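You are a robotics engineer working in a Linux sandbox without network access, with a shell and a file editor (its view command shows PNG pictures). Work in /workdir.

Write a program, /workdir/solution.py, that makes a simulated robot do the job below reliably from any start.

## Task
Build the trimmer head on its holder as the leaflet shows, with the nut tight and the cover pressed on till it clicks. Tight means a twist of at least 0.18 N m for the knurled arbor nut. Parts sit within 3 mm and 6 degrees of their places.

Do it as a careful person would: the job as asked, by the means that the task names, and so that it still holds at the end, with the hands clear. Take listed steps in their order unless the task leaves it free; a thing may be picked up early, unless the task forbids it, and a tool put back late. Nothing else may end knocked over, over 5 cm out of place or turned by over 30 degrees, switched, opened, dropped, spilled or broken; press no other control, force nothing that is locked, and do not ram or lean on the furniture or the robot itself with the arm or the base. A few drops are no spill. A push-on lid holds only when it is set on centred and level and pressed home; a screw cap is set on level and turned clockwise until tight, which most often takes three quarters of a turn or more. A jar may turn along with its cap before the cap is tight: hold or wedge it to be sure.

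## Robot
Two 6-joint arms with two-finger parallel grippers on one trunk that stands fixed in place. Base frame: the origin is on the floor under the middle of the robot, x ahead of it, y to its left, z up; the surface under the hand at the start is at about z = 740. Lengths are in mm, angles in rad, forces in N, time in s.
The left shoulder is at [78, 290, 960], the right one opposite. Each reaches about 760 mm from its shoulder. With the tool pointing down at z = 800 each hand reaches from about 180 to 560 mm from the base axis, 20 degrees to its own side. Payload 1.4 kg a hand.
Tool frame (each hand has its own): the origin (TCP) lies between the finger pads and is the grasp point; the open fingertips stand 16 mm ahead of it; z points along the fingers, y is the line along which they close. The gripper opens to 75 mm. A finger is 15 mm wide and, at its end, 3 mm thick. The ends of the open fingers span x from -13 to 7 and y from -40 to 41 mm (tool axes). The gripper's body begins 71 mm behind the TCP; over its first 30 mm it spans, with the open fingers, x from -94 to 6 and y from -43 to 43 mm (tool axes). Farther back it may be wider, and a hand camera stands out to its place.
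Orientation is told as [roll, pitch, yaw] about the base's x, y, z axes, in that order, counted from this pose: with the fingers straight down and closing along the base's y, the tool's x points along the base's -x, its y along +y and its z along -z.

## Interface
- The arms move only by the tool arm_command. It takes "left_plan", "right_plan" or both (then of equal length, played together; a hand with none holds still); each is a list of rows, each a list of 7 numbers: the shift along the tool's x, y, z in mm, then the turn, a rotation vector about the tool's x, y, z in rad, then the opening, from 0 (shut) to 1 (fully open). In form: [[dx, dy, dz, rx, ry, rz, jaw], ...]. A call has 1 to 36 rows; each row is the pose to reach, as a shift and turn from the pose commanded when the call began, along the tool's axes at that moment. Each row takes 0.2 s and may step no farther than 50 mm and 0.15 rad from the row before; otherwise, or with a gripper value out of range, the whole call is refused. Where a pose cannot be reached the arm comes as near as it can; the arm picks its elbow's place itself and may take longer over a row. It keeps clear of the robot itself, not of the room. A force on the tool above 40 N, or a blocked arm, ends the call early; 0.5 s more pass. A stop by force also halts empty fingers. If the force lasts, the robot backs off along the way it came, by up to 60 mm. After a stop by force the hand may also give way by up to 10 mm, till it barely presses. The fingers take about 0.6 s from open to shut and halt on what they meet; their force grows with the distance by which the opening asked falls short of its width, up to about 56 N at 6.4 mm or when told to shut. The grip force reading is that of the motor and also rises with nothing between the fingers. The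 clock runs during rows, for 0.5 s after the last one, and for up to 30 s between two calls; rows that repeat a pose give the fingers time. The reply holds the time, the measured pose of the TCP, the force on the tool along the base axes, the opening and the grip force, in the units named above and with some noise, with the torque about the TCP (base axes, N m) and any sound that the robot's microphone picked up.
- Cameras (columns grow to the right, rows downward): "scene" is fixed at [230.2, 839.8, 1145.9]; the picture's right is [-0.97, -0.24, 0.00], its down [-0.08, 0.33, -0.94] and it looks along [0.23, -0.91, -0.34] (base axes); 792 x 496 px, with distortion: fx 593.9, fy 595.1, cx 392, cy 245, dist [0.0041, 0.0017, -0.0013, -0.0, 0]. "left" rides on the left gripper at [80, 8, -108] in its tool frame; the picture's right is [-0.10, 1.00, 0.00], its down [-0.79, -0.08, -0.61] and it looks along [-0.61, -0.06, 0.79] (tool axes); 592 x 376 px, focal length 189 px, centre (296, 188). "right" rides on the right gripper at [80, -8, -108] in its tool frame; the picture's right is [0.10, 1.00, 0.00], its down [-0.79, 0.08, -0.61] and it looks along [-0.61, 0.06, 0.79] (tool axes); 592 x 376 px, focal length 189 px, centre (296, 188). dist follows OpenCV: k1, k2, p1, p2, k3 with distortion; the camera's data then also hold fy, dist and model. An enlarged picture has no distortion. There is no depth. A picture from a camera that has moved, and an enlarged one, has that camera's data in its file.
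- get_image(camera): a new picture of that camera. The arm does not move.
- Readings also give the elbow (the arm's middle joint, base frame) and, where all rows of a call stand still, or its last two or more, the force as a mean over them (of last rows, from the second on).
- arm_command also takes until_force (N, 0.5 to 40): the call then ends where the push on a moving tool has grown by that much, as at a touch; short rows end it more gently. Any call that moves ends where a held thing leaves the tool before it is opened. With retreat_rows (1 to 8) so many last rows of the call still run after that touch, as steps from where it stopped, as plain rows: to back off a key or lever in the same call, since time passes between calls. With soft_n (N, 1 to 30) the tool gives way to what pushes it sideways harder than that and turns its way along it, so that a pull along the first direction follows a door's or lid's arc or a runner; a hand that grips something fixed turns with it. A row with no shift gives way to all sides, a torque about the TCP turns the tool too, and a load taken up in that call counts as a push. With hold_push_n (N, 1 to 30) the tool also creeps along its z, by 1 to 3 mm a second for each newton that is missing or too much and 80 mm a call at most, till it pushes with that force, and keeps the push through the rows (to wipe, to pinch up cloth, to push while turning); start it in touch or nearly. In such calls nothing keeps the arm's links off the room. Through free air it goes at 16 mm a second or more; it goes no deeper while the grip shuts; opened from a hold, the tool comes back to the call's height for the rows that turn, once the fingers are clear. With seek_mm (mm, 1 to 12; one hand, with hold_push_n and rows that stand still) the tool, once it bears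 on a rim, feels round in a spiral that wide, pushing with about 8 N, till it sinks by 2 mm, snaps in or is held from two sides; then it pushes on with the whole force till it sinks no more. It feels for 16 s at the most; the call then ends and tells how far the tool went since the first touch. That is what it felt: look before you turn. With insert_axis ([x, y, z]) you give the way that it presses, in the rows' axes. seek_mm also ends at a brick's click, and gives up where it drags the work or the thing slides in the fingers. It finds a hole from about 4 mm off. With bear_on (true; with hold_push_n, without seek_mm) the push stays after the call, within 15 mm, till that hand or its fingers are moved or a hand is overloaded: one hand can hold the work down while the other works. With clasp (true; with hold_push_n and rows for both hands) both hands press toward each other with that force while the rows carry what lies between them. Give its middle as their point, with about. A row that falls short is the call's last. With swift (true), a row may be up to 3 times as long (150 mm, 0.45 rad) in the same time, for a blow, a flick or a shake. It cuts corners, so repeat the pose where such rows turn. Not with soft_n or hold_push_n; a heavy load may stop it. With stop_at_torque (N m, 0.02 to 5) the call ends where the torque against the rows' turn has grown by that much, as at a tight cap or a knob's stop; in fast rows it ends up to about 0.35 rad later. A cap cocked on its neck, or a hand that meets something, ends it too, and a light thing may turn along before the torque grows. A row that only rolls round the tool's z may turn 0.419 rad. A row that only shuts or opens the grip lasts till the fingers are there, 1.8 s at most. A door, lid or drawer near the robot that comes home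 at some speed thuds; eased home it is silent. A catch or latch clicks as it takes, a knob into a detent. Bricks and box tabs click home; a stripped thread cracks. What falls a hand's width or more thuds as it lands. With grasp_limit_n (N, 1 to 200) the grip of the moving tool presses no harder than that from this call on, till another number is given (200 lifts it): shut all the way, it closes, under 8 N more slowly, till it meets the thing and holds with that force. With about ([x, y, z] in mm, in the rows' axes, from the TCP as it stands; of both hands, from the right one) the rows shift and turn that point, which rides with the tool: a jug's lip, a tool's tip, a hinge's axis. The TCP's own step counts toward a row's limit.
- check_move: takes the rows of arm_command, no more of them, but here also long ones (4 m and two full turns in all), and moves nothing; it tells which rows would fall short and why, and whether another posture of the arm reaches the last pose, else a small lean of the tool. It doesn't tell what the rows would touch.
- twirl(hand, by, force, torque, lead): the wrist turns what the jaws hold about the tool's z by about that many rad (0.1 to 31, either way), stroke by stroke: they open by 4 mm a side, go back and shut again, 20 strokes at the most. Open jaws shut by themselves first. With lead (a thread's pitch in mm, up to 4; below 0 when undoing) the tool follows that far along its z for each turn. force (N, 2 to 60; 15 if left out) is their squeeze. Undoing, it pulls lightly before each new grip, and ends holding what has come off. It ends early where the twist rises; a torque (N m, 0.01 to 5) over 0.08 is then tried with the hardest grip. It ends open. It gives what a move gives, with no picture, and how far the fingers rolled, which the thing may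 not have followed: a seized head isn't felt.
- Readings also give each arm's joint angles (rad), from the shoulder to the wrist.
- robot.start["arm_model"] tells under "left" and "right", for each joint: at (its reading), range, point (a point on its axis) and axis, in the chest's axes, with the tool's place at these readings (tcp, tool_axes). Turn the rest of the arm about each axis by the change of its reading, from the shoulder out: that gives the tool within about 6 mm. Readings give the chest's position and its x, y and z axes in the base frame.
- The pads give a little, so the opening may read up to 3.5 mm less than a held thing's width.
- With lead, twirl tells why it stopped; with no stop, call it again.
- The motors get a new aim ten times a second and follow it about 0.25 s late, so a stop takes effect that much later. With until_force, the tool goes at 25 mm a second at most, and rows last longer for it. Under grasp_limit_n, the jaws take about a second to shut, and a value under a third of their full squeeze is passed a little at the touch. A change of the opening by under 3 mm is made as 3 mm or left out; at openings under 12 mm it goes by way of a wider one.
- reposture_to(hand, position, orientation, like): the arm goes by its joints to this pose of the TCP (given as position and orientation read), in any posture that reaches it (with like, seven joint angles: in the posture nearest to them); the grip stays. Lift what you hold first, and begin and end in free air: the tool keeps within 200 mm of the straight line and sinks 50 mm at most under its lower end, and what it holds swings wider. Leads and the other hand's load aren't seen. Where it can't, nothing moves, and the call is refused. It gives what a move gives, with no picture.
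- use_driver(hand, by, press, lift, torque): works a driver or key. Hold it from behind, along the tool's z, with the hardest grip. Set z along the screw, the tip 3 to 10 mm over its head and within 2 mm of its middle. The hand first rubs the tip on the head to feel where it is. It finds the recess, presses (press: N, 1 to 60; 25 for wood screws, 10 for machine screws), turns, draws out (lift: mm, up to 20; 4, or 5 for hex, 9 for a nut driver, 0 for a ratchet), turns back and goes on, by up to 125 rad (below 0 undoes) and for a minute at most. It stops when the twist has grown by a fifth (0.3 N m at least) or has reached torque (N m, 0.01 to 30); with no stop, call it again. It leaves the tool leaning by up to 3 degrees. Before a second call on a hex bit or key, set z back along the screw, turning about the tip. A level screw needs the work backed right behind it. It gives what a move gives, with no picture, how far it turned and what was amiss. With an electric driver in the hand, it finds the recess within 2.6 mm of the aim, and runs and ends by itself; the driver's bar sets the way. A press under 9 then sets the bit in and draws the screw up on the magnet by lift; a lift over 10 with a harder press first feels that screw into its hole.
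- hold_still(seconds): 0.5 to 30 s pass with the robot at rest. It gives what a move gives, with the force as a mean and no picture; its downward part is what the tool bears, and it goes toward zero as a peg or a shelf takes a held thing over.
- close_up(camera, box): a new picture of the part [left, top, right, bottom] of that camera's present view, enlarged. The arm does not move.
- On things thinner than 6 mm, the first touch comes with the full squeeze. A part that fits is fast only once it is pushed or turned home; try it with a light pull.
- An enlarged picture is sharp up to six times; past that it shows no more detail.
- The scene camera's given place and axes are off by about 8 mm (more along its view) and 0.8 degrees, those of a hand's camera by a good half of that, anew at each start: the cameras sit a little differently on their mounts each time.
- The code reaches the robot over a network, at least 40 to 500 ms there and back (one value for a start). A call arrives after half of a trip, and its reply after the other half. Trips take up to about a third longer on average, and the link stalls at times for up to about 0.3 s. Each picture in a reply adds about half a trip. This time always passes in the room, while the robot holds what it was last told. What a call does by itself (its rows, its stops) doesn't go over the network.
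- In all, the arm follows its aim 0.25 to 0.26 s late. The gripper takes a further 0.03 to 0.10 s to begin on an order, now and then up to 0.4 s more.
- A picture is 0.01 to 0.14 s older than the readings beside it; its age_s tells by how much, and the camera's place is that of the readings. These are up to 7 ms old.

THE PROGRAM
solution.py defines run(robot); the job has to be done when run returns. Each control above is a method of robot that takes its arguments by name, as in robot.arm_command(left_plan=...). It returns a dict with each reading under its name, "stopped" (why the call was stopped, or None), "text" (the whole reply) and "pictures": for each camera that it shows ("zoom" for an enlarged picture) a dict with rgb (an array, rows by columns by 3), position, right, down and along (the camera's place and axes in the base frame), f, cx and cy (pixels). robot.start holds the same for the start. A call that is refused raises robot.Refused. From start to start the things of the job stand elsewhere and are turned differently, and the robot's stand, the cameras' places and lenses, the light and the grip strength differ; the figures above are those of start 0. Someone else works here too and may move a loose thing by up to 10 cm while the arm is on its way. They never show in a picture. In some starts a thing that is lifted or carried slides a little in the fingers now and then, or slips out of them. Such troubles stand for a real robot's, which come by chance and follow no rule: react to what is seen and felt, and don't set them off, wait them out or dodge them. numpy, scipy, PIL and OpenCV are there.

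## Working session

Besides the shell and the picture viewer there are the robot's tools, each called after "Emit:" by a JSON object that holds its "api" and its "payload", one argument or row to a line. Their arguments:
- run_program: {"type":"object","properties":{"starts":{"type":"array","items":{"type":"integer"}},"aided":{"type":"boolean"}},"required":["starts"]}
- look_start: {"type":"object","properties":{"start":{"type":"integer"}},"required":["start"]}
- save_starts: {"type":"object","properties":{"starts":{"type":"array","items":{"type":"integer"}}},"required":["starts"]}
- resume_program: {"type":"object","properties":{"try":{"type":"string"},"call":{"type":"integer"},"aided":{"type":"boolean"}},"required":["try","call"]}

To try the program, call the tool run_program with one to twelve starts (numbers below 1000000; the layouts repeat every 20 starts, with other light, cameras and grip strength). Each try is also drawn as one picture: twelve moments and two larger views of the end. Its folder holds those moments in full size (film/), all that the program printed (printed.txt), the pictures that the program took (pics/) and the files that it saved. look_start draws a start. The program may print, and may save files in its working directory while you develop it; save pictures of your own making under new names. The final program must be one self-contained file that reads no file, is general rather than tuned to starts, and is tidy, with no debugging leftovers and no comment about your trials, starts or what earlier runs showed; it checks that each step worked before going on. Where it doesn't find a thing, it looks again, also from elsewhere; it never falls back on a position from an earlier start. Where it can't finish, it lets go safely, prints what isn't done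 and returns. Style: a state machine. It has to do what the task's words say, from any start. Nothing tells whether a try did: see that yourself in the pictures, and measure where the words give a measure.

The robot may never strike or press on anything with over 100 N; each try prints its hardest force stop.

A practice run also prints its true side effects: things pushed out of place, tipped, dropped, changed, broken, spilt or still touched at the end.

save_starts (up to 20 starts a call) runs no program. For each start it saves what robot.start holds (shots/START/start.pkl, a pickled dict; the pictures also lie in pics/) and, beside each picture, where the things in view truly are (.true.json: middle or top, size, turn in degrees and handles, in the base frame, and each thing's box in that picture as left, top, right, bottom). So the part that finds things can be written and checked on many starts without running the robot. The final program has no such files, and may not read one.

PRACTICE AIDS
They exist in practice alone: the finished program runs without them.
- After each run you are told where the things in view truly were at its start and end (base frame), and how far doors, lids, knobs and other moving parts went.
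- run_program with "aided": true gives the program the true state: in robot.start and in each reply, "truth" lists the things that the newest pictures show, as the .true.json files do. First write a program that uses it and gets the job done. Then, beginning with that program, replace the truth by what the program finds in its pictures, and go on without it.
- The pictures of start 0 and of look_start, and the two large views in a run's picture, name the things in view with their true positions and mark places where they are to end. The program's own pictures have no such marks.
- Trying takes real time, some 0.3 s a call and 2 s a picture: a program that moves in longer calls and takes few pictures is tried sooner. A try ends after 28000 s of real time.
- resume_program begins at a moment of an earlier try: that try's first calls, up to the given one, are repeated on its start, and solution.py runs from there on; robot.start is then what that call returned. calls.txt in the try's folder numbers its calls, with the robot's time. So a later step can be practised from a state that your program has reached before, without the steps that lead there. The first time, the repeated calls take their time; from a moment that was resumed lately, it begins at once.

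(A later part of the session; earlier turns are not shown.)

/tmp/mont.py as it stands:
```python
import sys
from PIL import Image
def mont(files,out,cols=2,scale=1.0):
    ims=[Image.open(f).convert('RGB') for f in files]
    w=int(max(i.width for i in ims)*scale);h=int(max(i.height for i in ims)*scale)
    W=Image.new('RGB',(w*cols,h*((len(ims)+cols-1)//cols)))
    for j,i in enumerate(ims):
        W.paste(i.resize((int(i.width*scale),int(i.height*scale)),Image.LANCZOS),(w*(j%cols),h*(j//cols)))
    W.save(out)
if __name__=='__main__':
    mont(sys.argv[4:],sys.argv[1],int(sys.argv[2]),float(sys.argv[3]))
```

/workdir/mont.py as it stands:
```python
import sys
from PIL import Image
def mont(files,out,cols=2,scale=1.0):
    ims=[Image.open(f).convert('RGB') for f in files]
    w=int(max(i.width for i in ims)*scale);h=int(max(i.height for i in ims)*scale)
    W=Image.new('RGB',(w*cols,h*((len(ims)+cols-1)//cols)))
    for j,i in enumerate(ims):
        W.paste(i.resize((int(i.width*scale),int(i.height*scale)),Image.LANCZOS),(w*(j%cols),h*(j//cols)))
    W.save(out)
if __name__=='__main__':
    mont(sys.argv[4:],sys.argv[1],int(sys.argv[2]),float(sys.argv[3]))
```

Emit:
{"api": "run_program", "payload": {
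  "starts": [103,104,120,128,130,131,136,137,138,139,154,155]
}}

```text
start 103: the program ran to its end; ended at 1103 s after 518 calls; force stops 0; side effects: none; picture: runs/034_start103/film.png
truly, at the start (base frame, mm): guard cup middle [376.0, 86.0, 746.0], turned -98.0 degrees; spool housing middle [492.0, 307.0, 759.0], turned -92.0 degrees; line eyelet middle [481.0, 178.0, 751.0], turned -99.0 degrees; line eyelet middle [589.0, 141.0, 751.0], turned -68.0 degrees; spool spring middle [451.0, -39.0, 752.0], turned -123.0 degrees; wound spool middle [465.0, -288.0, 771.0], turned -110.0 degrees; knurled arbor nut middle [391.0, -112.0, 751.0], turned -121.0 degrees; spool cover middle [613.0, -312.0, 750.0], turned -62.0 degrees
truly, at the end (base frame, mm): guard cup middle [550.0, 0.0, 784.0], turned -116.0 degrees; spool housing middle [550.0, 0.0, 810.0], turned -88.0 degrees; line eyelet middle [551.0, -45.0, 818.0], turned -87.0 degrees; line eyelet middle [548.0, 45.0, 818.0], turned -87.0 degrees; spool spring middle [550.0, 0.0, 823.0], turned -113.0 degrees; wound spool middle [551.0, 0.0, 831.0], turned -70.0 degrees; knurled arbor nut middle [550.0, 0.0, 806.0], turned -129.0 degrees; spool cover middle [550.0, 0.0, 833.0], turned -32.0 degrees
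setback: the line eyelet is gone from under the hand
the trimmer head is built

start 104: the program ran to its end; ended at 1238 s after 551 calls; force stops 0; side effects: none; picture: runs/034_start104/film.png
truly, at the start (base frame, mm): guard cup middle [350.0, 112.0, 746.0], turned -96.0 degrees; spool housing middle [471.0, 319.0, 759.0], turned -75.0 degrees; line eyelet middle [591.0, 117.0, 751.0], turned -93.0 degrees; line eyelet middle [491.0, 94.0, 751.0], turned -112.0 degrees; spool spring middle [464.0, -71.0, 752.0], turned -58.0 degrees; wound spool middle [408.0, -275.0, 771.0], turned -109.0 degrees; knurled arbor nut middle [495.0, -195.0, 751.0], turned -126.0 degrees; spool cover middle [615.0, -232.0, 750.0], turned -93.0 degrees
truly, at the end (base frame, mm): guard cup middle [550.0, 0.0, 784.0], turned -113.0 degrees; spool housing middle [550.0, 0.0, 810.0], turned -92.0 degrees; line eyelet middle [548.0, -45.0, 818.0], turned -94.0 degrees; line eyelet middle [552.0, 44.0, 818.0], turned -92.0 degrees; spool spring middle [550.0, 0.0, 823.0], turned -67.0 degrees; wound spool middle [550.0, -1.0, 831.0], turned -85.0 degrees; knurled arbor nut middle [550.0, 0.0, 806.0], turned -69.0 degrees; spool cover middle [550.0, 0.0, 833.0], turned -71.0 degrees
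the trimmer head is built

start 120: the program ran to its end; ended at 1131 s after 581 calls; force stops 0; side effects: none; picture: runs/034_start120/film.png
truly, at the start (base frame, mm): guard cup middle [448.0, 108.0, 746.0], turned -91.0 degrees; spool housing middle [482.0, 333.0, 759.0], turned -50.0 degrees; line eyelet middle [545.0, 173.0, 751.0], turned -68.0 degrees; line eyelet middle [665.0, 86.0, 751.0], turned -74.0 degrees; spool spring middle [521.0, -133.0, 752.0], turned -92.0 degrees; wound spool middle [449.0, -283.0, 771.0], turned -116.0 degrees; knurled arbor nut middle [415.0, -178.0, 751.0], turned -53.0 degrees; spool cover middle [615.0, -283.0, 750.0], turned -111.0 degrees
truly, at the end (base frame, mm): guard cup middle [550.0, 0.0, 784.0], turned -91.0 degrees; spool housing middle [550.0, 0.0, 810.0], turned -89.0 degrees; line eyelet middle [550.0, -46.0, 818.0], turned -89.0 degrees; line eyelet middle [549.0, 45.0, 818.0], turned -88.0 degrees; wound spool middle [550.0, 0.0, 831.0], turned -87.0 degrees; knurled arbor nut middle [550.0, 0.0, 806.0], turned -26.0 degrees; spool cover middle [550.0, 0.0, 833.0], turned -79.0 degrees
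the trimmer head is built

start 128: the program ran to its end; ended at 1070 s after 528 calls; force stops 0; side effects: none; picture: runs/034_start128/film.png
truly, at the start (base frame, mm): guard cup middle [347.0, 98.0, 746.0], turned -118.0 degrees; spool housing middle [401.0, 288.0, 759.0], turned -73.0 degrees; line eyelet middle [463.0, 178.0, 751.0], turned -112.0 degrees; line eyelet middle [531.0, 168.0, 751.0], turned -112.0 degrees; spool spring middle [454.0, -80.0, 752.0], turned -59.0 degrees; wound spool middle [437.0, -281.0, 771.0], turned -110.0 degrees; knurled arbor nut middle [394.0, -84.0, 751.0], turned -99.0 degrees; spool cover middle [602.0, -321.0, 750.0], turned -120.0 degrees
truly, at the end (base frame, mm): guard cup middle [549.0, 0.0, 784.0], turned -142.0 degrees; spool housing middle [550.0, 0.0, 810.0], turned -91.0 degrees; line eyelet middle [549.0, -45.0, 818.0], turned -90.0 degrees; line eyelet middle [551.0, 45.0, 818.0], turned -91.0 degrees; spool spring middle [549.0, 0.0, 823.0], turned -64.0 degrees; wound spool middle [550.0, -1.0, 831.0], turned -74.0 degrees; knurled arbor nut middle [550.0, 0.0, 806.0], turned -75.0 degrees; spool cover middle [550.0, 0.0, 833.0], turned -102.0 degrees
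setback: the spool cover is gone from under the hand
the trimmer head is built

start 130: the program ran to its end; ended at 1323 s after 600 calls; force stops 0; side effects: none; picture: runs/034_start130/film.png
truly, at the start (base frame, mm): guard cup middle [343.0, 104.0, 746.0], turned -116.0 degrees; spool housing middle [380.0, 270.0, 759.0], turned -67.0 degrees; line eyelet middle [516.0, 155.0, 751.0], turned -61.0 degrees; line eyelet middle [463.0, 14.0, 751.0], turned -114.0 degrees; spool spring middle [527.0, -124.0, 752.0], turned -104.0 degrees; wound spool middle [446.0, -289.0, 771.0], turned -113.0 degrees; knurled arbor nut middle [444.0, -150.0, 751.0], turned -63.0 degrees; spool cover middle [584.0, -290.0, 750.0], turned -85.0 degrees
truly, at the end (base frame, mm): guard cup middle [550.0, 0.0, 784.0], turned -160.0 degrees; spool housing middle [550.0, 0.0, 810.0], turned -88.0 degrees; line eyelet middle [548.0, 45.0, 818.0], turned -88.0 degrees; spool spring middle [549.0, 0.0, 823.0], turned -75.0 degrees; wound spool middle [550.0, -1.0, 831.0], turned -83.0 degrees; knurled arbor nut middle [550.0, 0.0, 806.0], turned -38.0 degrees; spool cover middle [550.0, 0.0, 833.0], turned -55.0 degrees
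setback: stopped in row 6 (right hand): the held thing left the tool; the commanded pose is now the measured one
the trimmer head is built

start 131: the program ran to its end; ended at 1565 s after 820 calls; force stops 0; side effects: none; picture: runs/034_start131/film.png
truly, at the start (base frame, mm): guard cup middle [372.0, 78.0, 746.0], turned -73.0 degrees; spool housing middle [441.0, 199.0, 759.0], turned -42.0 degrees; line eyelet middle [457.0, 96.0, 751.0], turned -101.0 degrees; line eyelet middle [560.0, 163.0, 751.0], turned -76.0 degrees; spool spring middle [598.0, -172.0, 752.0], turned -117.0 degrees; wound spool middle [441.0, -261.0, 771.0], turned -65.0 degrees; knurled arbor nut middle [342.0, -50.0, 751.0], turned -108.0 degrees; spool cover middle [704.0, -285.0, 750.0], turned -102.0 degrees
truly, at the end (base frame, mm): guard cup middle [549.0, 0.0, 784.0], turned -57.0 degrees; spool housing middle [550.0, 0.0, 810.0], turned -88.0 degrees; line eyelet middle [549.0, 44.0, 818.0], turned -88.0 degrees; line eyelet middle [551.0, -46.0, 818.0], turned -88.0 degrees; spool spring middle [549.0, 0.0, 823.0], turned -53.0 degrees; wound spool middle [549.0, -1.0, 831.0], turned -37.0 degrees; knurled arbor nut middle [550.0, 0.0, 806.0], turned -127.0 degrees; spool cover middle [550.0, 0.0, 833.0], turned -89.0 degrees
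setback: stopped in row 5 (right hand): the held thing left the tool; the commanded pose is now the measured one
setback: the guard cup is not where it was seen
setback: the line eyelet is not where it was seen
setback: a pose is out of reach
setback: the spool cover is not where it was seen
the trimmer head is built

start 136: the program ran to its end; ended at 1016 s after 488 calls; force stops 0; side effects: none; picture: runs/034_start136/film.png
truly, at the start (base frame, mm): guard cup middle [425.0, 69.0, 746.0], turned -124.0 degrees; spool housing middle [445.0, 237.0, 759.0], turned -84.0 degrees; line eyelet middle [566.0, 157.0, 751.0], turned -74.0 degrees; line eyelet middle [510.0, 121.0, 751.0], turned -60.0 degrees; spool spring middle [497.0, -144.0, 752.0], turned -120.0 degrees; wound spool middle [470.0, -282.0, 771.0], turned -74.0 degrees; knurled arbor nut middle [431.0, -60.0, 751.0], turned -126.0 degrees; spool cover middle [594.0, -339.0, 750.0], turned -97.0 degrees
truly, at the end (base frame, mm): guard cup middle [550.0, -1.0, 784.0], turned -142.0 degrees; spool housing middle [550.0, 0.0, 810.0], turned -88.0 degrees; line eyelet middle [551.0, -46.0, 818.0], turned -88.0 degrees; line eyelet middle [548.0, 45.0, 818.0], turned -88.0 degrees; spool spring middle [551.0, 0.0, 823.0], turned -95.0 degrees; wound spool middle [550.0, 0.0, 831.0], turned -44.0 degrees; knurled arbor nut middle [550.0, 0.0, 806.0], turned -126.0 degrees; spool cover middle [550.0, 0.0, 833.0], turned -61.0 degrees
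the trimmer head is built

start 137: the program ran to its end; ended at 980 s after 511 calls; force stops 0; side effects: none; picture: runs/034_start137/film.png
truly, at the start (base frame, mm): guard cup middle [458.0, 147.0, 746.0], turned -72.0 degrees; spool housing middle [503.0, 304.0, 759.0], turned -50.0 degrees; line eyelet middle [431.0, 85.0, 751.0], turned -41.0 degrees; line eyelet middle [574.0, 122.0, 751.0], turned -79.0 degrees; spool spring middle [569.0, -116.0, 752.0], turned -99.0 degrees; wound spool middle [439.0, -229.0, 771.0], turned -125.0 degrees; knurled arbor nut middle [459.0, -124.0, 751.0], turned -101.0 degrees; spool cover middle [591.0, -338.0, 750.0], turned -107.0 degrees
truly, at the end (base frame, mm): guard cup middle [549.0, 0.0, 784.0], turned -103.0 degrees; spool housing middle [550.0, 0.0, 810.0], turned -88.0 degrees; line eyelet middle [551.0, -45.0, 818.0], turned -88.0 degrees; line eyelet middle [548.0, 45.0, 818.0], turned -88.0 degrees; wound spool middle [549.0, 0.0, 831.0], turned -107.0 degrees; knurled arbor nut middle [550.0, 0.0, 806.0], turned -74.0 degrees; spool cover middle [550.0, 0.0, 833.0], turned -73.0 degrees
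the trimmer head is built

start 138: the program ran to its end; ended at 1336 s after 567 calls; force stops 0; side effects: none; picture: runs/034_start138/film.png
truly, at the start (base frame, mm): guard cup middle [469.0, 146.0, 746.0], turned -119.0 degrees; spool housing middle [565.0, 352.0, 759.0], turned -113.0 degrees; line eyelet middle [464.0, 58.0, 751.0], turned -105.0 degrees; line eyelet middle [541.0, 125.0, 751.0], turned -68.0 degrees; spool spring middle [512.0, -176.0, 752.0], turned -118.0 degrees; wound spool middle [450.0, -296.0, 771.0], turned -108.0 degrees; knurled arbor nut middle [408.0, -97.0, 751.0], turned -70.0 degrees; spool cover middle [624.0, -329.0, 750.0], turned -110.0 degrees
truly, at the end (base frame, mm): guard cup middle [549.0, 0.0, 784.0], turned -104.0 degrees; spool housing middle [550.0, 0.0, 810.0], turned -88.0 degrees; line eyelet middle [551.0, -46.0, 818.0], turned -88.0 degrees; line eyelet middle [548.0, 45.0, 818.0], turned -88.0 degrees; spool spring middle [549.0, 0.0, 823.0], turned -80.0 degrees; wound spool middle [549.0, 0.0, 831.0], turned -78.0 degrees; knurled arbor nut middle [550.0, 0.0, 806.0], turned -61.0 degrees; spool cover middle [550.0, 0.0, 833.0], turned -74.0 degrees
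the trimmer head is built

start 139: the program ran to its end; ended at 1074 s after 572 calls; force stops 0; side effects: none; picture: runs/034_start139/film.png
truly, at the start (base frame, mm): guard cup middle [396.0, 69.0, 746.0], turned -97.0 degrees; spool housing middle [390.0, 273.0, 759.0], turned -64.0 degrees; line eyelet middle [499.0, 136.0, 751.0], turned -57.0 degrees; line eyelet middle [428.0, 15.0, 751.0], turned -94.0 degrees; spool spring middle [613.0, -156.0, 752.0], turned -118.0 degrees; wound spool middle [411.0, -254.0, 771.0], turned -97.0 degrees; knurled arbor nut middle [365.0, -112.0, 751.0], turned -67.0 degrees; spool cover middle [552.0, -278.0, 750.0], turned -108.0 degrees
truly, at the end (base frame, mm): guard cup middle [550.0, 0.0, 784.0], turned -74.0 degrees; spool housing middle [550.0, 0.0, 810.0], turned -88.0 degrees; line eyelet middle [552.0, -45.0, 818.0], turned -88.0 degrees; line eyelet middle [548.0, 45.0, 818.0], turned -88.0 degrees; spool spring middle [549.0, -1.0, 823.0], turned -99.0 degrees; wound spool middle [550.0, 0.0, 831.0], turned -62.0 degrees; knurled arbor nut middle [550.0, 0.0, 806.0], turned -27.0 degrees; spool cover middle [550.0, 0.0, 833.0], turned -112.0 degrees
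setback: stopped in row 3 (right hand): the held thing left the tool; the commanded pose is now the measured one
setback: the spool cover is gone from under the hand
setback: stopped in row 5 (right hand): the held thing left the tool; the commanded pose is now the measured one
the trimmer head is built

start 154: the program ran to its end; ended at 1660 s after 816 calls; force stops 0; side effects: none; picture: runs/034_start154/film.png
truly, at the start (base frame, mm): guard cup middle [435.0, 71.0, 746.0], turned -95.0 degrees; spool housing middle [512.0, 280.0, 759.0], turned -104.0 degrees; line eyelet middle [613.0, 104.0, 751.0], turned -54.0 degrees; line eyelet middle [453.0, 125.0, 751.0], turned -111.0 degrees; spool spring middle [474.0, -133.0, 752.0], turned -91.0 degrees; wound spool middle [452.0, -297.0, 771.0], turned -84.0 degrees; knurled arbor nut middle [408.0, -65.0, 751.0], turned -109.0 degrees; spool cover middle [661.0, -278.0, 750.0], turned -74.0 degrees
truly, at the end (base frame, mm): guard cup middle [550.0, -1.0, 784.0], turned -102.0 degrees; spool housing middle [550.0, 0.0, 810.0], turned -88.0 degrees; line eyelet middle [552.0, -45.0, 818.0], turned -88.0 degrees; line eyelet middle [548.0, 45.0, 818.0], turned -88.0 degrees; spool spring middle [550.0, 0.0, 823.0], turned -81.0 degrees; wound spool middle [549.0, -1.0, 831.0], turned -55.0 degrees; knurled arbor nut middle [550.0, 0.0, 806.0], turned -95.0 degrees; spool cover middle [550.0, 0.0, 833.0], turned -44.0 degrees
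setback: the spool housing is not where it was seen
setback: a pose is out of reach
setback: the line eyelet does not go in
setback: stopped in row 7 (right hand): the held thing left the tool; the commanded pose is now the measured one
the trimmer head is built

start 155: the program ran to its end; ended at 1182 s after 538 calls; force stops 0; side effects: none; picture: runs/034_start155/film.png
truly, at the start (base frame, mm): guard cup middle [471.0, 155.0, 746.0], turned -63.0 degrees; spool housing middle [528.0, 281.0, 759.0], turned -49.0 degrees; line eyelet middle [633.0, 74.0, 751.0], turned -76.0 degrees; line eyelet middle [457.0, 47.0, 751.0], turned -124.0 degrees; spool spring middle [403.0, -60.0, 752.0], turned -52.0 degrees; wound spool middle [404.0, -249.0, 771.0], turned -52.0 degrees; knurled arbor nut middle [475.0, -124.0, 751.0], turned -87.0 degrees; spool cover middle [559.0, -286.0, 750.0], turned -78.0 degrees
truly, at the end (base frame, mm): guard cup middle [550.0, 0.0, 784.0], turned -71.0 degrees; spool housing middle [550.0, 0.0, 810.0], turned -88.0 degrees; line eyelet middle [548.0, 45.0, 818.0], turned -88.0 degrees; line eyelet middle [552.0, -45.0, 818.0], turned -88.0 degrees; spool spring middle [549.0, 0.0, 823.0], turned -45.0 degrees; wound spool middle [550.0, 0.0, 831.0], turned -21.0 degrees; knurled arbor nut middle [550.0, 0.0, 806.0], turned -76.0 degrees; spool cover middle [550.0, 0.0, 833.0], turned -48.0 degrees
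the trimmer head is built
```

```bash
cd /workdir && python dev/summ.py 034 | grep -v 'stopped in row'; for s in 103 128 139; do grep -B6 'gone from under' runs/034_start$s/log.txt | cut -c1-140; done
```

```text
start103 cal(106) cup(73)@38.0 hous(80)w@51.1 nut(439)ww@55.2 eyel(124)R@67.4 eyel(73)@67.0 spri(68)w@72.9 spoo(61)@59.6 cove(72)wppp@82.0
    wind [-3.  -3.7 -2.1] [6.6 2.8 2.8] tq [0.05, 0.22, 0.16, 0.35, 0.32]
     [291 716s] SETBACK the line eyelet is gone from under the hand
start104 cal(103) cup(81)@38.0 hous(62)@51.0 nut(555)ww@54.8 eyel(127)@67.0 eyel(63)w@67.1 spri(82)@71.4 spoo(75)w@59.8 cove(83)wppp@82.0
    wind [-12.6  -4.6  -9.7] [3.  3.2 5.1] tq [0.22, 0.16, 0.38, 0.31]
start120 cal(96) cup(55)w@38.0 hous(85)w@50.9 nut(433)ww@54.9 eyel(47)@67.1 eyel(176)wLwwwwwp@67.1 spri(83)@71.5 spoo(76)ww@59.7 cove(74)wppp@82.1
    wind [-0.2 -5.8 -4.3] [4.4 2.2 3.9] tq [0.28, 0.23, 0.15, 0.38, 0.37]
start128 cal(104) cup(90)w@37.9 hous(73)w@51.0 nut(470)ww@55.2 eyel(67)w@67.0 eyel(52)@67.2 spri(55)@71.2 spoo(57)@59.6 cove(95)Rppp@82.1
    wind [-17.5  -7.4  -8. ] [4.2 2.5 5.6] tq [0.13, 0.05, 0.28, 0.59, 0.4]
     [466 978s] SETBACK the spool cover is gone from under the hand
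start130 cal(106) cup(68)@37.9 hous(73)@51.0 nut(575)wwRT@55.1 eyel(61)@67.0 eyel(218)wLw@67.3 spri(65)@71.5 spoo(70)w@59.7 cove(80)ppp@82.0
    wind [ -4.1 -11.1  -3.8] [13.5  2.5  4. ] tq [0.0, 0.43, 0.23, 0.06, 0.38]
start131 cal(98) cup(242)RRw@38.0 hous(78)w@51.1 nut(415)w@55.3 eyel(84)w@66.9 eyel(114)R@67.3 spri(331)wLwpLwwLwwpLwLRwLw@71.1 spoo(69)w@59.7 cove(125)Rppp@82.0
    wind [-3.1 -2.6 -3.2] [5.3 4.1 3.7] tq [0.24, 0.38, 0.27, 0.27, 0.45]
     [67 206s] SETBACK the guard cup is not where it was seen
     [391 922s] SETBACK the line eyelet is not where it was seen
     [611 1266s] SETBACK a pose is out of reach
     [725 1438s] SETBACK the spool cover is not where it was seen
start136 cal(108) cup(67)w@37.9 hous(50)@50.9 nut(479)ww@55.3 eyel(64)@67.0 eyel(49)@67.3 spri(56)@71.2 spoo(59)@59.8 cove(77)wppp@82.0
    wind [-3.6 -2.6 -3.4] [3.4 3.9 5.5] tq [0.17, 0.23, 0.45, 0.35]
start137 cal(100) cup(80)w@38.0 hous(68)w@51.2 nut(404)ww@55.4 eyel(63)@67.2 eyel(58)@67.1 spri(77)w@71.8 spoo(54)@59.7 cove(70)ppp@82.0
    wind [-2.2 -3.4 -3.3] [6.3 2.2 2.2] tq [0.28, 0.11, 0.46, 0.33]
start138 cal(114) cup(107)@38.1 hous(91)w@51.0 nut(520)ww@55.1 eyel(84)w@67.1 eyel(62)@67.1 spri(179)wLwL@71.2 spoo(85)w@59.6 cove(86)ppp@81.9
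    wind [-2.9 -2.6 -3.6] [6.5 3.6 4.4] tq [0.32, 0.22, 0.05, 0.33, 0.31]
start139 cal(103) cup(57)@38.0 hous(71)@51.0 nut(428)ww@55.1 eyel(65)@67.1 eyel(56)w@67.1 spri(73)@71.0 spoo(98)R@59.6 cove(117)RRppp@81.9
    wind [-0.8 -4.  -4.4] [4.3 1.8 2.4] tq [0.41, 0.27, 0.19, 0.34]
     [484 960s] SETBACK the spool cover is gone from under the hand
start154 cal(102) cup(64)@38.0 hous(245)RRTww@51.0 nut(402)ww@55.1 eyel(526)wLwLwLwLwLwLRRwLwwppp@67.0 eyel(54)@67.0 spri(118)wwLw@71.9 spoo(69)w@59.7 cove(74)wppp@82.0
    wind [-0.9 -5.5 -3.4] [2.8 2.1 2.1] tq [0.07, 0.32, 0.25, 0.19, 0.43]
     [80 179s] SETBACK the spool housing is not where it was seen
     [137 339s] SETBACK a pose is out of reach
     [484 1062s] SETBACK the line eyelet does not go in
start155 cal(106) cup(70)@38.0 hous(79)w@51.1 nut(524)w@55.2 eyel(61)@67.2 eyel(119)@67.1 spri(66)@71.2 spoo(71)@59.7 cove(78)ppp@81.9
    wind [-2.1 -2.7 -1.1] [5.2 3.6 3.7] tq [0.28, 0.37, 0.21, 0.34]
[286 712s]     guess line eyelet yaw 66 support 0.15 evidence 23.6 tint 1.00 [509.5  170.79 736.23]
[286 712s]   v049 confirmed l:eyel 100
[288 712s]   v050 x1 l:eyel 36 | s:eyel 16,f 5,f 0
[288 712s] plan line eyelet left [ 1.  -9.8 43.   0.   0.  -0.1]
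[291 716s]   v051 x1 l:eyel 13 | s:eyel 19,f 58,f 47
[291 716s] 
[291 716s] SETBACK the line eyelet is gone from under the hand
[461 974s]     guess spool cover yaw -4 support 0.56 evidence 177.6 tint 1.00 [ 589.47 -341.05  739.88]
[461 974s]   v084 confirmed r:cove 100
[463 974s]   v085 x1 r:cove 56 | s:cove 63,f 14,f 37
[463 974s] plan spool cover right [-0.1 -6.  31.   0.   0.  30. ]
[466 978s]   v086 x1 r:cove 0 | s:cove 0,f 64,f 36
[466 978s] 
[466 978s] SETBACK the spool cover is gone from under the hand
[479 957s]     guess spool cover yaw -0 support 0.60 evidence 188.8 tint 1.00 [ 564.88 -279.19  739.56]
[479 957s]   v089 confirmed r:cove 100
[481 957s]   v090 x1 r:cove 58 | s:cove 54,f 49,f 25
[481 957s] plan spool cover right [ 0.  0. 34.  0.  0. 30.]
[484 960s]   v091 x1 r:cove 1 | s:cove 1,f 67,f 36
[484 960s] 
[484 960s] SETBACK the spool cover is gone from under the hand
```

```bash
cd /workdir && for s in 131 154; do echo $s; grep -v guess runs/034_start$s/log.txt | grep -B16 -A6 'out of reach' | cut -c1-140; done
```

```text
131
[591 1224s]   v117 x1 r:hold 51,hous 41,spri 26 | r:hous 37,spri 20 | s:hold 48,hous 50,spri 18
[591 1224s] watch h 85.4 [1.25 1.74] tilt 0.4 [1.4 1.8 0.4]
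[593 1232s]    settle 2 h 4.6 [-0.36 -0.4 ] [-0.27 -2.72 -3.75  1.56  0.42  0.54]
[596 1232s]   v118 x1 r:hold 47,hous 42,spri 25 | r:hous 40,spri 20 | s:hold 49,hous 50,spri 20
[596 1232s] watch h 82.4 [-0.39  0.59] tilt 0.2 [3.2 0.6 0.4]
[602 1256s]    settle 6 h 8.5 [0.34 0.16] [ 0.22 -8.1  15.12 -9.32  0.59  0.77]
[605 1256s]   v119 x1 r:hold 42,hous 37,spri 25 | r:hous 32,spri 15 | s:hold 49,hous 50,spri 20
[605 1256s] watch h 85.8 [-0.21  1.43] tilt 0.5 [-1.1 -0.7  0.5]
[605 1256s] == insert:spring
[606 1260s] sunk h 75.9 1.6 [-2.2  -1.44  0.17]
[607 1261s] lower h 74.6 3.6 [2.66 2.44 3.29]
[608 1266s] wiggled h 67.4 8.8 [-3.97 -1.78 -0.02]
[611 1266s]   v120 x1 r:hold 49,hous 42,spri 26 | r:hous 38,spri 20 | s:hold 47,hous 48,spri 20
[611 1266s] watch h 69.7 [-4.97 -3.71] tilt 1.4 [-3.97 -1.78 -0.02]
[611 1266s] == lift_off:spring
[611 1266s] 
[611 1266s] SETBACK a pose is out of reach
[611 1266s] == recover:spring
[613 1266s]   v121 x1 r:spri 23 | s:spri 17
[615 1266s]   v122 x1 r:spri 22 | s:spri 18
[623 1285s] == find:spring
[623 1285s] == approach:spring
[623 1285s] plan spool spring right [  1.8 -30.   31.    0.    0.   30. ]
154
[116 284s] watch h 73.4 [ 0.92 -1.43] tilt 5.3 [ 0.85 -0.47  0.5 ]
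[116 284s] == align:housing
[125 318s]    settle 7 h -2.2 [-0.17 -0.11] [-0.76 -0.76 -0.2  -0.04 -1.48  0.5 ]
[127 318s]   v041 x1 l:hold 52,hous 42 | s:hold 46,hous 42
[127 318s] watch h 60.4 [2.06 1.47] tilt 0.9 [-3.   1.3 -1.7]
[131 334s]    settle 4 h 3.8 [-0.03  0.35] [ 0.23 -2.89 -3.45 -2.98  1.17 -0.5 ]
[133 334s]   v042 x1 l:hold 52,hous 42 | s:hold 45,hous 42
[133 334s] watch h 58.8 [ 0.92 -0.08] tilt 0.3 [ 1.9 -1.3 -0.3]
[133 334s]    settle 0 h 3.8 [0.01 0.56] [ 0.23 -2.89 -3.45 -2.98  1.17 -0.5 ]
[133 334s] == insert:housing
[134 336s] sunk h 51.6 0.9 [-2.3   1.36 -0.39]
[136 336s]   v043 x1 l:hold 53,hous 44 | s:hold 43,hous 41
[136 336s] watch h 52.3 [-0.07  0.42] tilt 0.6 [-2.3   1.36 -0.39]
[136 336s] == press:housing
[136 336s] == release:housing
[137 339s] 
[137 339s] SETBACK a pose is out of reach
[137 339s] == recover:housing
[141 347s] == retake:housing
[144 352s]   v044 x1 l:hold 52,hous 47 | s:hold 48,hous 42
[144 352s] watch h 50.9 [-0.09  0.42] tilt 0.1 [-3.55  2.2  -1.08]
[144 352s] == take:housing
[146 360s]    settle 1 h -0.9 [0.27 0.2 ] [-0.54  0.09 -3.52  3.12 -1.31  1.34]
```

```bash
cd /workdir && sed -n '/approach:spring/,/SETBACK/p' runs/034_start131/log.txt | grep -v -E 'guess|settle|== (align|insert)' | cut -c1-130 | head -48
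```

```text
[457 1031s] == approach:spring
[457 1031s] plan spool spring right [  1.6 -12.   31.    0.    0.   30. ]
[462 1044s]   v091 confirmed r:spri 100
[464 1044s]   v092 x1 r:spri 28 | s:f 56,f 40
[464 1044s] plan spool spring right [  0.1 -12.   31.    0.    0.   30. ]
[467 1049s]   v093 x1 r:spri 27 | s:f 56,f 31
[467 1049s] == take:spring
[469 1055s] grip error [ 0.3  0.3  1.1  0.  -0.1  0.1] [-0.6  0.3  0. ]
[471 1058s] gap 20.8 [0.29 0.1  0.12]
[474 1059s]   v094 x1 r:spri 24 | s:spri 4
[476 1059s]   v095 x1 r:spri 23
[476 1059s] in hand [ 8.7 -1.5 -4.   0.   2.4  6.8] 20.8
[476 1059s] == carry:spring
[482 1066s]   v096 x1 r:hold 41,hous 39,spri 34 | r:hous 36,spri 25 | s:hold 50,hous 48,spri 16
[482 1066s] watch h 98.2 [ 3.  -5.8] tilt 1.1 [-1.   -0.3   0.73]
[488 1073s]   v097 x1 r:hold 52,hous 39,spri 32 | r:hous 37,spri 25 | s:hold 48,hous 49,spri 16
[488 1073s] watch h 82.8 [0.7  0.24] tilt 0.1 [-1.9 -1.6 -0.9]
[489 1077s] sunk h 75.3 1.1 [-2.25 -1.16  0.74]
[490 1078s] lower h 75.7 0.8 [2.56 1.46 3.62]
[491 1084s] wiggled h 75.1 2.2 [1.23 1.04 3.57]
[494 1084s]   v098 x1 r:hold 54,hous 40,spri 33 | r:hous 40,spri 25 | s:hold 48,hous 49,spri 13
[494 1084s] watch h 76.0 [ 0.11 -2.88] tilt 0.9 [1.23 1.04 3.57]
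[494 1084s] == lift_off:spring
[498 1087s]   v099 x1 r:hold 53,hous 39,spri 29 | r:hous 40,spri 26 | s:hold 48,hous 48,spri 13
[498 1087s] watch h 80.3 [-2.31 -4.35] tilt 1.5 [ 0.1  -0.23 -1.58]
[504 1094s]   v100 x1 r:hold 53,hous 41,spri 36 | r:hous 40,spri 25 | s:hold 48,hous 49,spri 15
[504 1094s] watch h 84.7 [0.61 1.36] tilt 0.1 [-1.9 -1.2  0. ]
[508 1099s]   v101 x1 r:hold 53,hous 39,spri 32 | r:hous 39,spri 26 | s:hold 50,hous 48,spri 16
[508 1099s] watch h 82.4 [ 0.74 -0.48] tilt 0.2 [0.4 0.3 1.1]
[513 1108s]   v102 x1 r:hold 54,hous 40,spri 34 | r:hous 40,spri 25 | s:hold 49,hous 49,spri 16
[513 1108s] watch h 84.1 [1.47 1.12] tilt 0.1 [-1.6 -1.5  0. ]
[514 1111s] sunk h 75.4 0.3 [-2.96 -1.73  0.76]
[515 1112s] lower h 75.8 0.7 [2.49 1.76 4.28]
[516 1118s] wiggled h 74.8 1.3 [-0.94 -0.33  1.74]
[519 1118s]   v103 x1 r:hold 53,hous 39,spri 32 | r:hous 40,spri 25 | s:hold 48,hous 49,spri 13
[519 1118s] watch h 76.0 [ 0.81 -1.96] tilt 0.6 [-0.94 -0.33  1.74]
[519 1118s] == press:spring
[520 1125s] pressed h 73.2 4.4 [0.69 0.54 4.82] False
[525 1127s]   v104 x1 r:hold 51,hous 39,spri 34 | r:hous 42,spri 26 | s:hold 48,hous 50,spri 14
[525 1127s] watch h 74.5 [-1.87 -3.38] tilt 1.1 [-2.36 -1.47 -0.81]
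[525 1127s] == lift_off:spring
[529 1130s]   v105 x1 r:hold 53,hous 40,spri 31 | r:hous 37,spri 26 | s:hold 48,hous 50,spri 12
[529 1130s] watch h 84.6 [-2.13 -3.37] tilt 1.8 [ 1.61  0.77 -1.06]
[534 1137s]   v106 x1 r:hold 54,hous 40,spri 32 | r:hous 41,spri 28 | s:hold 48,hous 49,spri 16
[534 1137s] watch h 83.6 [1.25 1.97] tilt 0.4 [-1.  -1.  -0.4]
[538 1142s]   v107 x1 r:hold 53,hous 39,spri 33 | r:hous 41,spri 28 | s:hold 50,hous 48,spri 14
[538 1142s] watch h 81.9 [0.89 1.16] tilt 0.5 [-2.  -1.4 -0.4]
[539 1145s] sunk h 77.3 0.8 [-0.83 -0.64  0.5 ]
```

```bash
cd /workdir && sed -n '/approach:eyelet/,/SETBACK/p' runs/034_start154/log.txt | grep -v -E 'guess|settle|== (align|insert)' | cut -c1-130 | head -42
```

```text
[339 813s] == approach:eyelet
[339 813s] plan line eyelet left [ 10.  -45.7  31.    0.  -90.   -0.2]
[343 819s]   v065 confirmed l:eyel 100
[345 819s]   v066 x1 l:eyel 38 | s:f 65
[345 819s] plan line eyelet left [  6.8 -56.2  34.    0.  -90.   -0.1]
[348 823s]   v067 x1 l:eyel 35 | s:f 3,f 77
[348 823s] == take:eyelet
[351 834s] grip error [-0.8  1.2 -1.   0.1  0.3  0.2] [-0.2 -0.4  0.2]
[353 836s] gap 19.8 [-1.14  0.58 -0.01]
[354 838s] == move_aside:eyelet
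[359 847s] == approach:eyelet
[359 847s] plan line eyelet right [ 2.6 34.6 40.   0.   0.  -0.1]
[365 862s]   v068 confirmed r:eyel 100
[367 862s]   v069 x1 r:eyel 31 | s:eyel 24,f 12,f 3
[367 862s] plan line eyelet right [ 1.2 34.1 43.   0.   0.  -0.1]
[370 867s]   v070 x1 r:eyel 26 | s:eyel 28,f 19,f 2
[370 867s] == take:eyelet
[379 900s] grip error [ 1.2  0.7  1.9  0.1 -0.3  0. ] [-0.9 -1.6  0.2]
[381 903s] gap 9.0 [-0.07  0.08  0.03]
[384 905s]   v071 x1 r:eyel 49 | s:eyel 30
[384 905s] in hand [-3.5 -3.2  1.4 -1.3  1.7  0.7] 9.0
[384 905s] == carry:eyelet
[389 910s]   v072 x2 r:hold 52,hous 45,eyel 51 | r:hous 60,eyel 46 | s:hold 45,hous 41,eyel 43
[389 910s] watch h 110.1 [3.03 7.81] tilt 0.5 [ 2.67  1.93 -0.35]
[397 926s]   v073 x1 r:hold 49,hous 45,eyel 43 | r:hous 56,eyel 43 | s:hold 43,hous 40,eyel 40
[397 926s] watch h 95.0 [1.58 0.45] tilt 0.5 [-2.5 -0.9  0.4]
[398 930s] sunk h 87.8 0.5 [-1.74 -1.24  1.08]
[399 936s] wiggled h 87.4 0.5 [-1.16 -1.12  2.6 ]
[402 936s]   v074 x1 r:hold 48,hous 50,eyel 48 | r:hous 57,eyel 44 | s:hold 42,hous 41,eyel 35
[402 936s] watch h 88.5 [ 0.56 -0.49] tilt 1.2 [-1.16 -1.12  2.6 ]
[402 936s] == lift_off:eyelet
[406 938s]   v075 x1 r:hold 49,hous 47,eyel 45 | r:hous 60,eyel 45 | s:hold 43,hous 41,eyel 40
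[406 938s] watch h 93.0 [-1.45 -1.6 ] tilt 2.2 [ 0.02 -0.05 -1.65]
[411 944s]   v076 x1 r:hold 50,hous 48,eyel 41 | r:hous 57,eyel 46 | s:hold 43,hous 40,eyel 38
[411 944s] watch h 94.5 [ 1.11 -0.  ] tilt 0.3 [-0.7 -0.7  0.3]
[412 948s] sunk h 88.1 0.6 [-1.39 -1.1   1.34]
[413 954s] wiggled h 87.6 1.3 [-0.52 -0.44  2.55]
[416 954s]   v077 x1 r:hold 49,hous 51,eyel 44 | r:hous 58,eyel 45 | s:hold 42,hous 41,eyel 37
[416 954s] watch h 88.5 [ 0.22 -1.07] tilt 0.8 [-0.52 -0.44  2.55]
[416 954s] == lift_off:eyelet
[420 956s]   v078 x1 r:hold 53,hous 46,eyel 41 | r:hous 58,eyel 46 | s:hold 44,hous 41,eyel 37
[420 956s] watch h 95.1 [-0.41 -1.39] tilt 1.0 [ 0.76  0.09 -1.7 ]
```

```bash
cd /workdir && python mont.py /tmp/a.jpg 1 0.85 runs/034_start131/v097.jpg runs/034_start131/v098.jpg runs/034_start131/v120.jpg; python mont.py /tmp/b.jpg 1 0.85 runs/034_start154/v073.jpg runs/034_start154/v074.jpg runs/034_start154/v077.jpg
```

```text
(no output)
```

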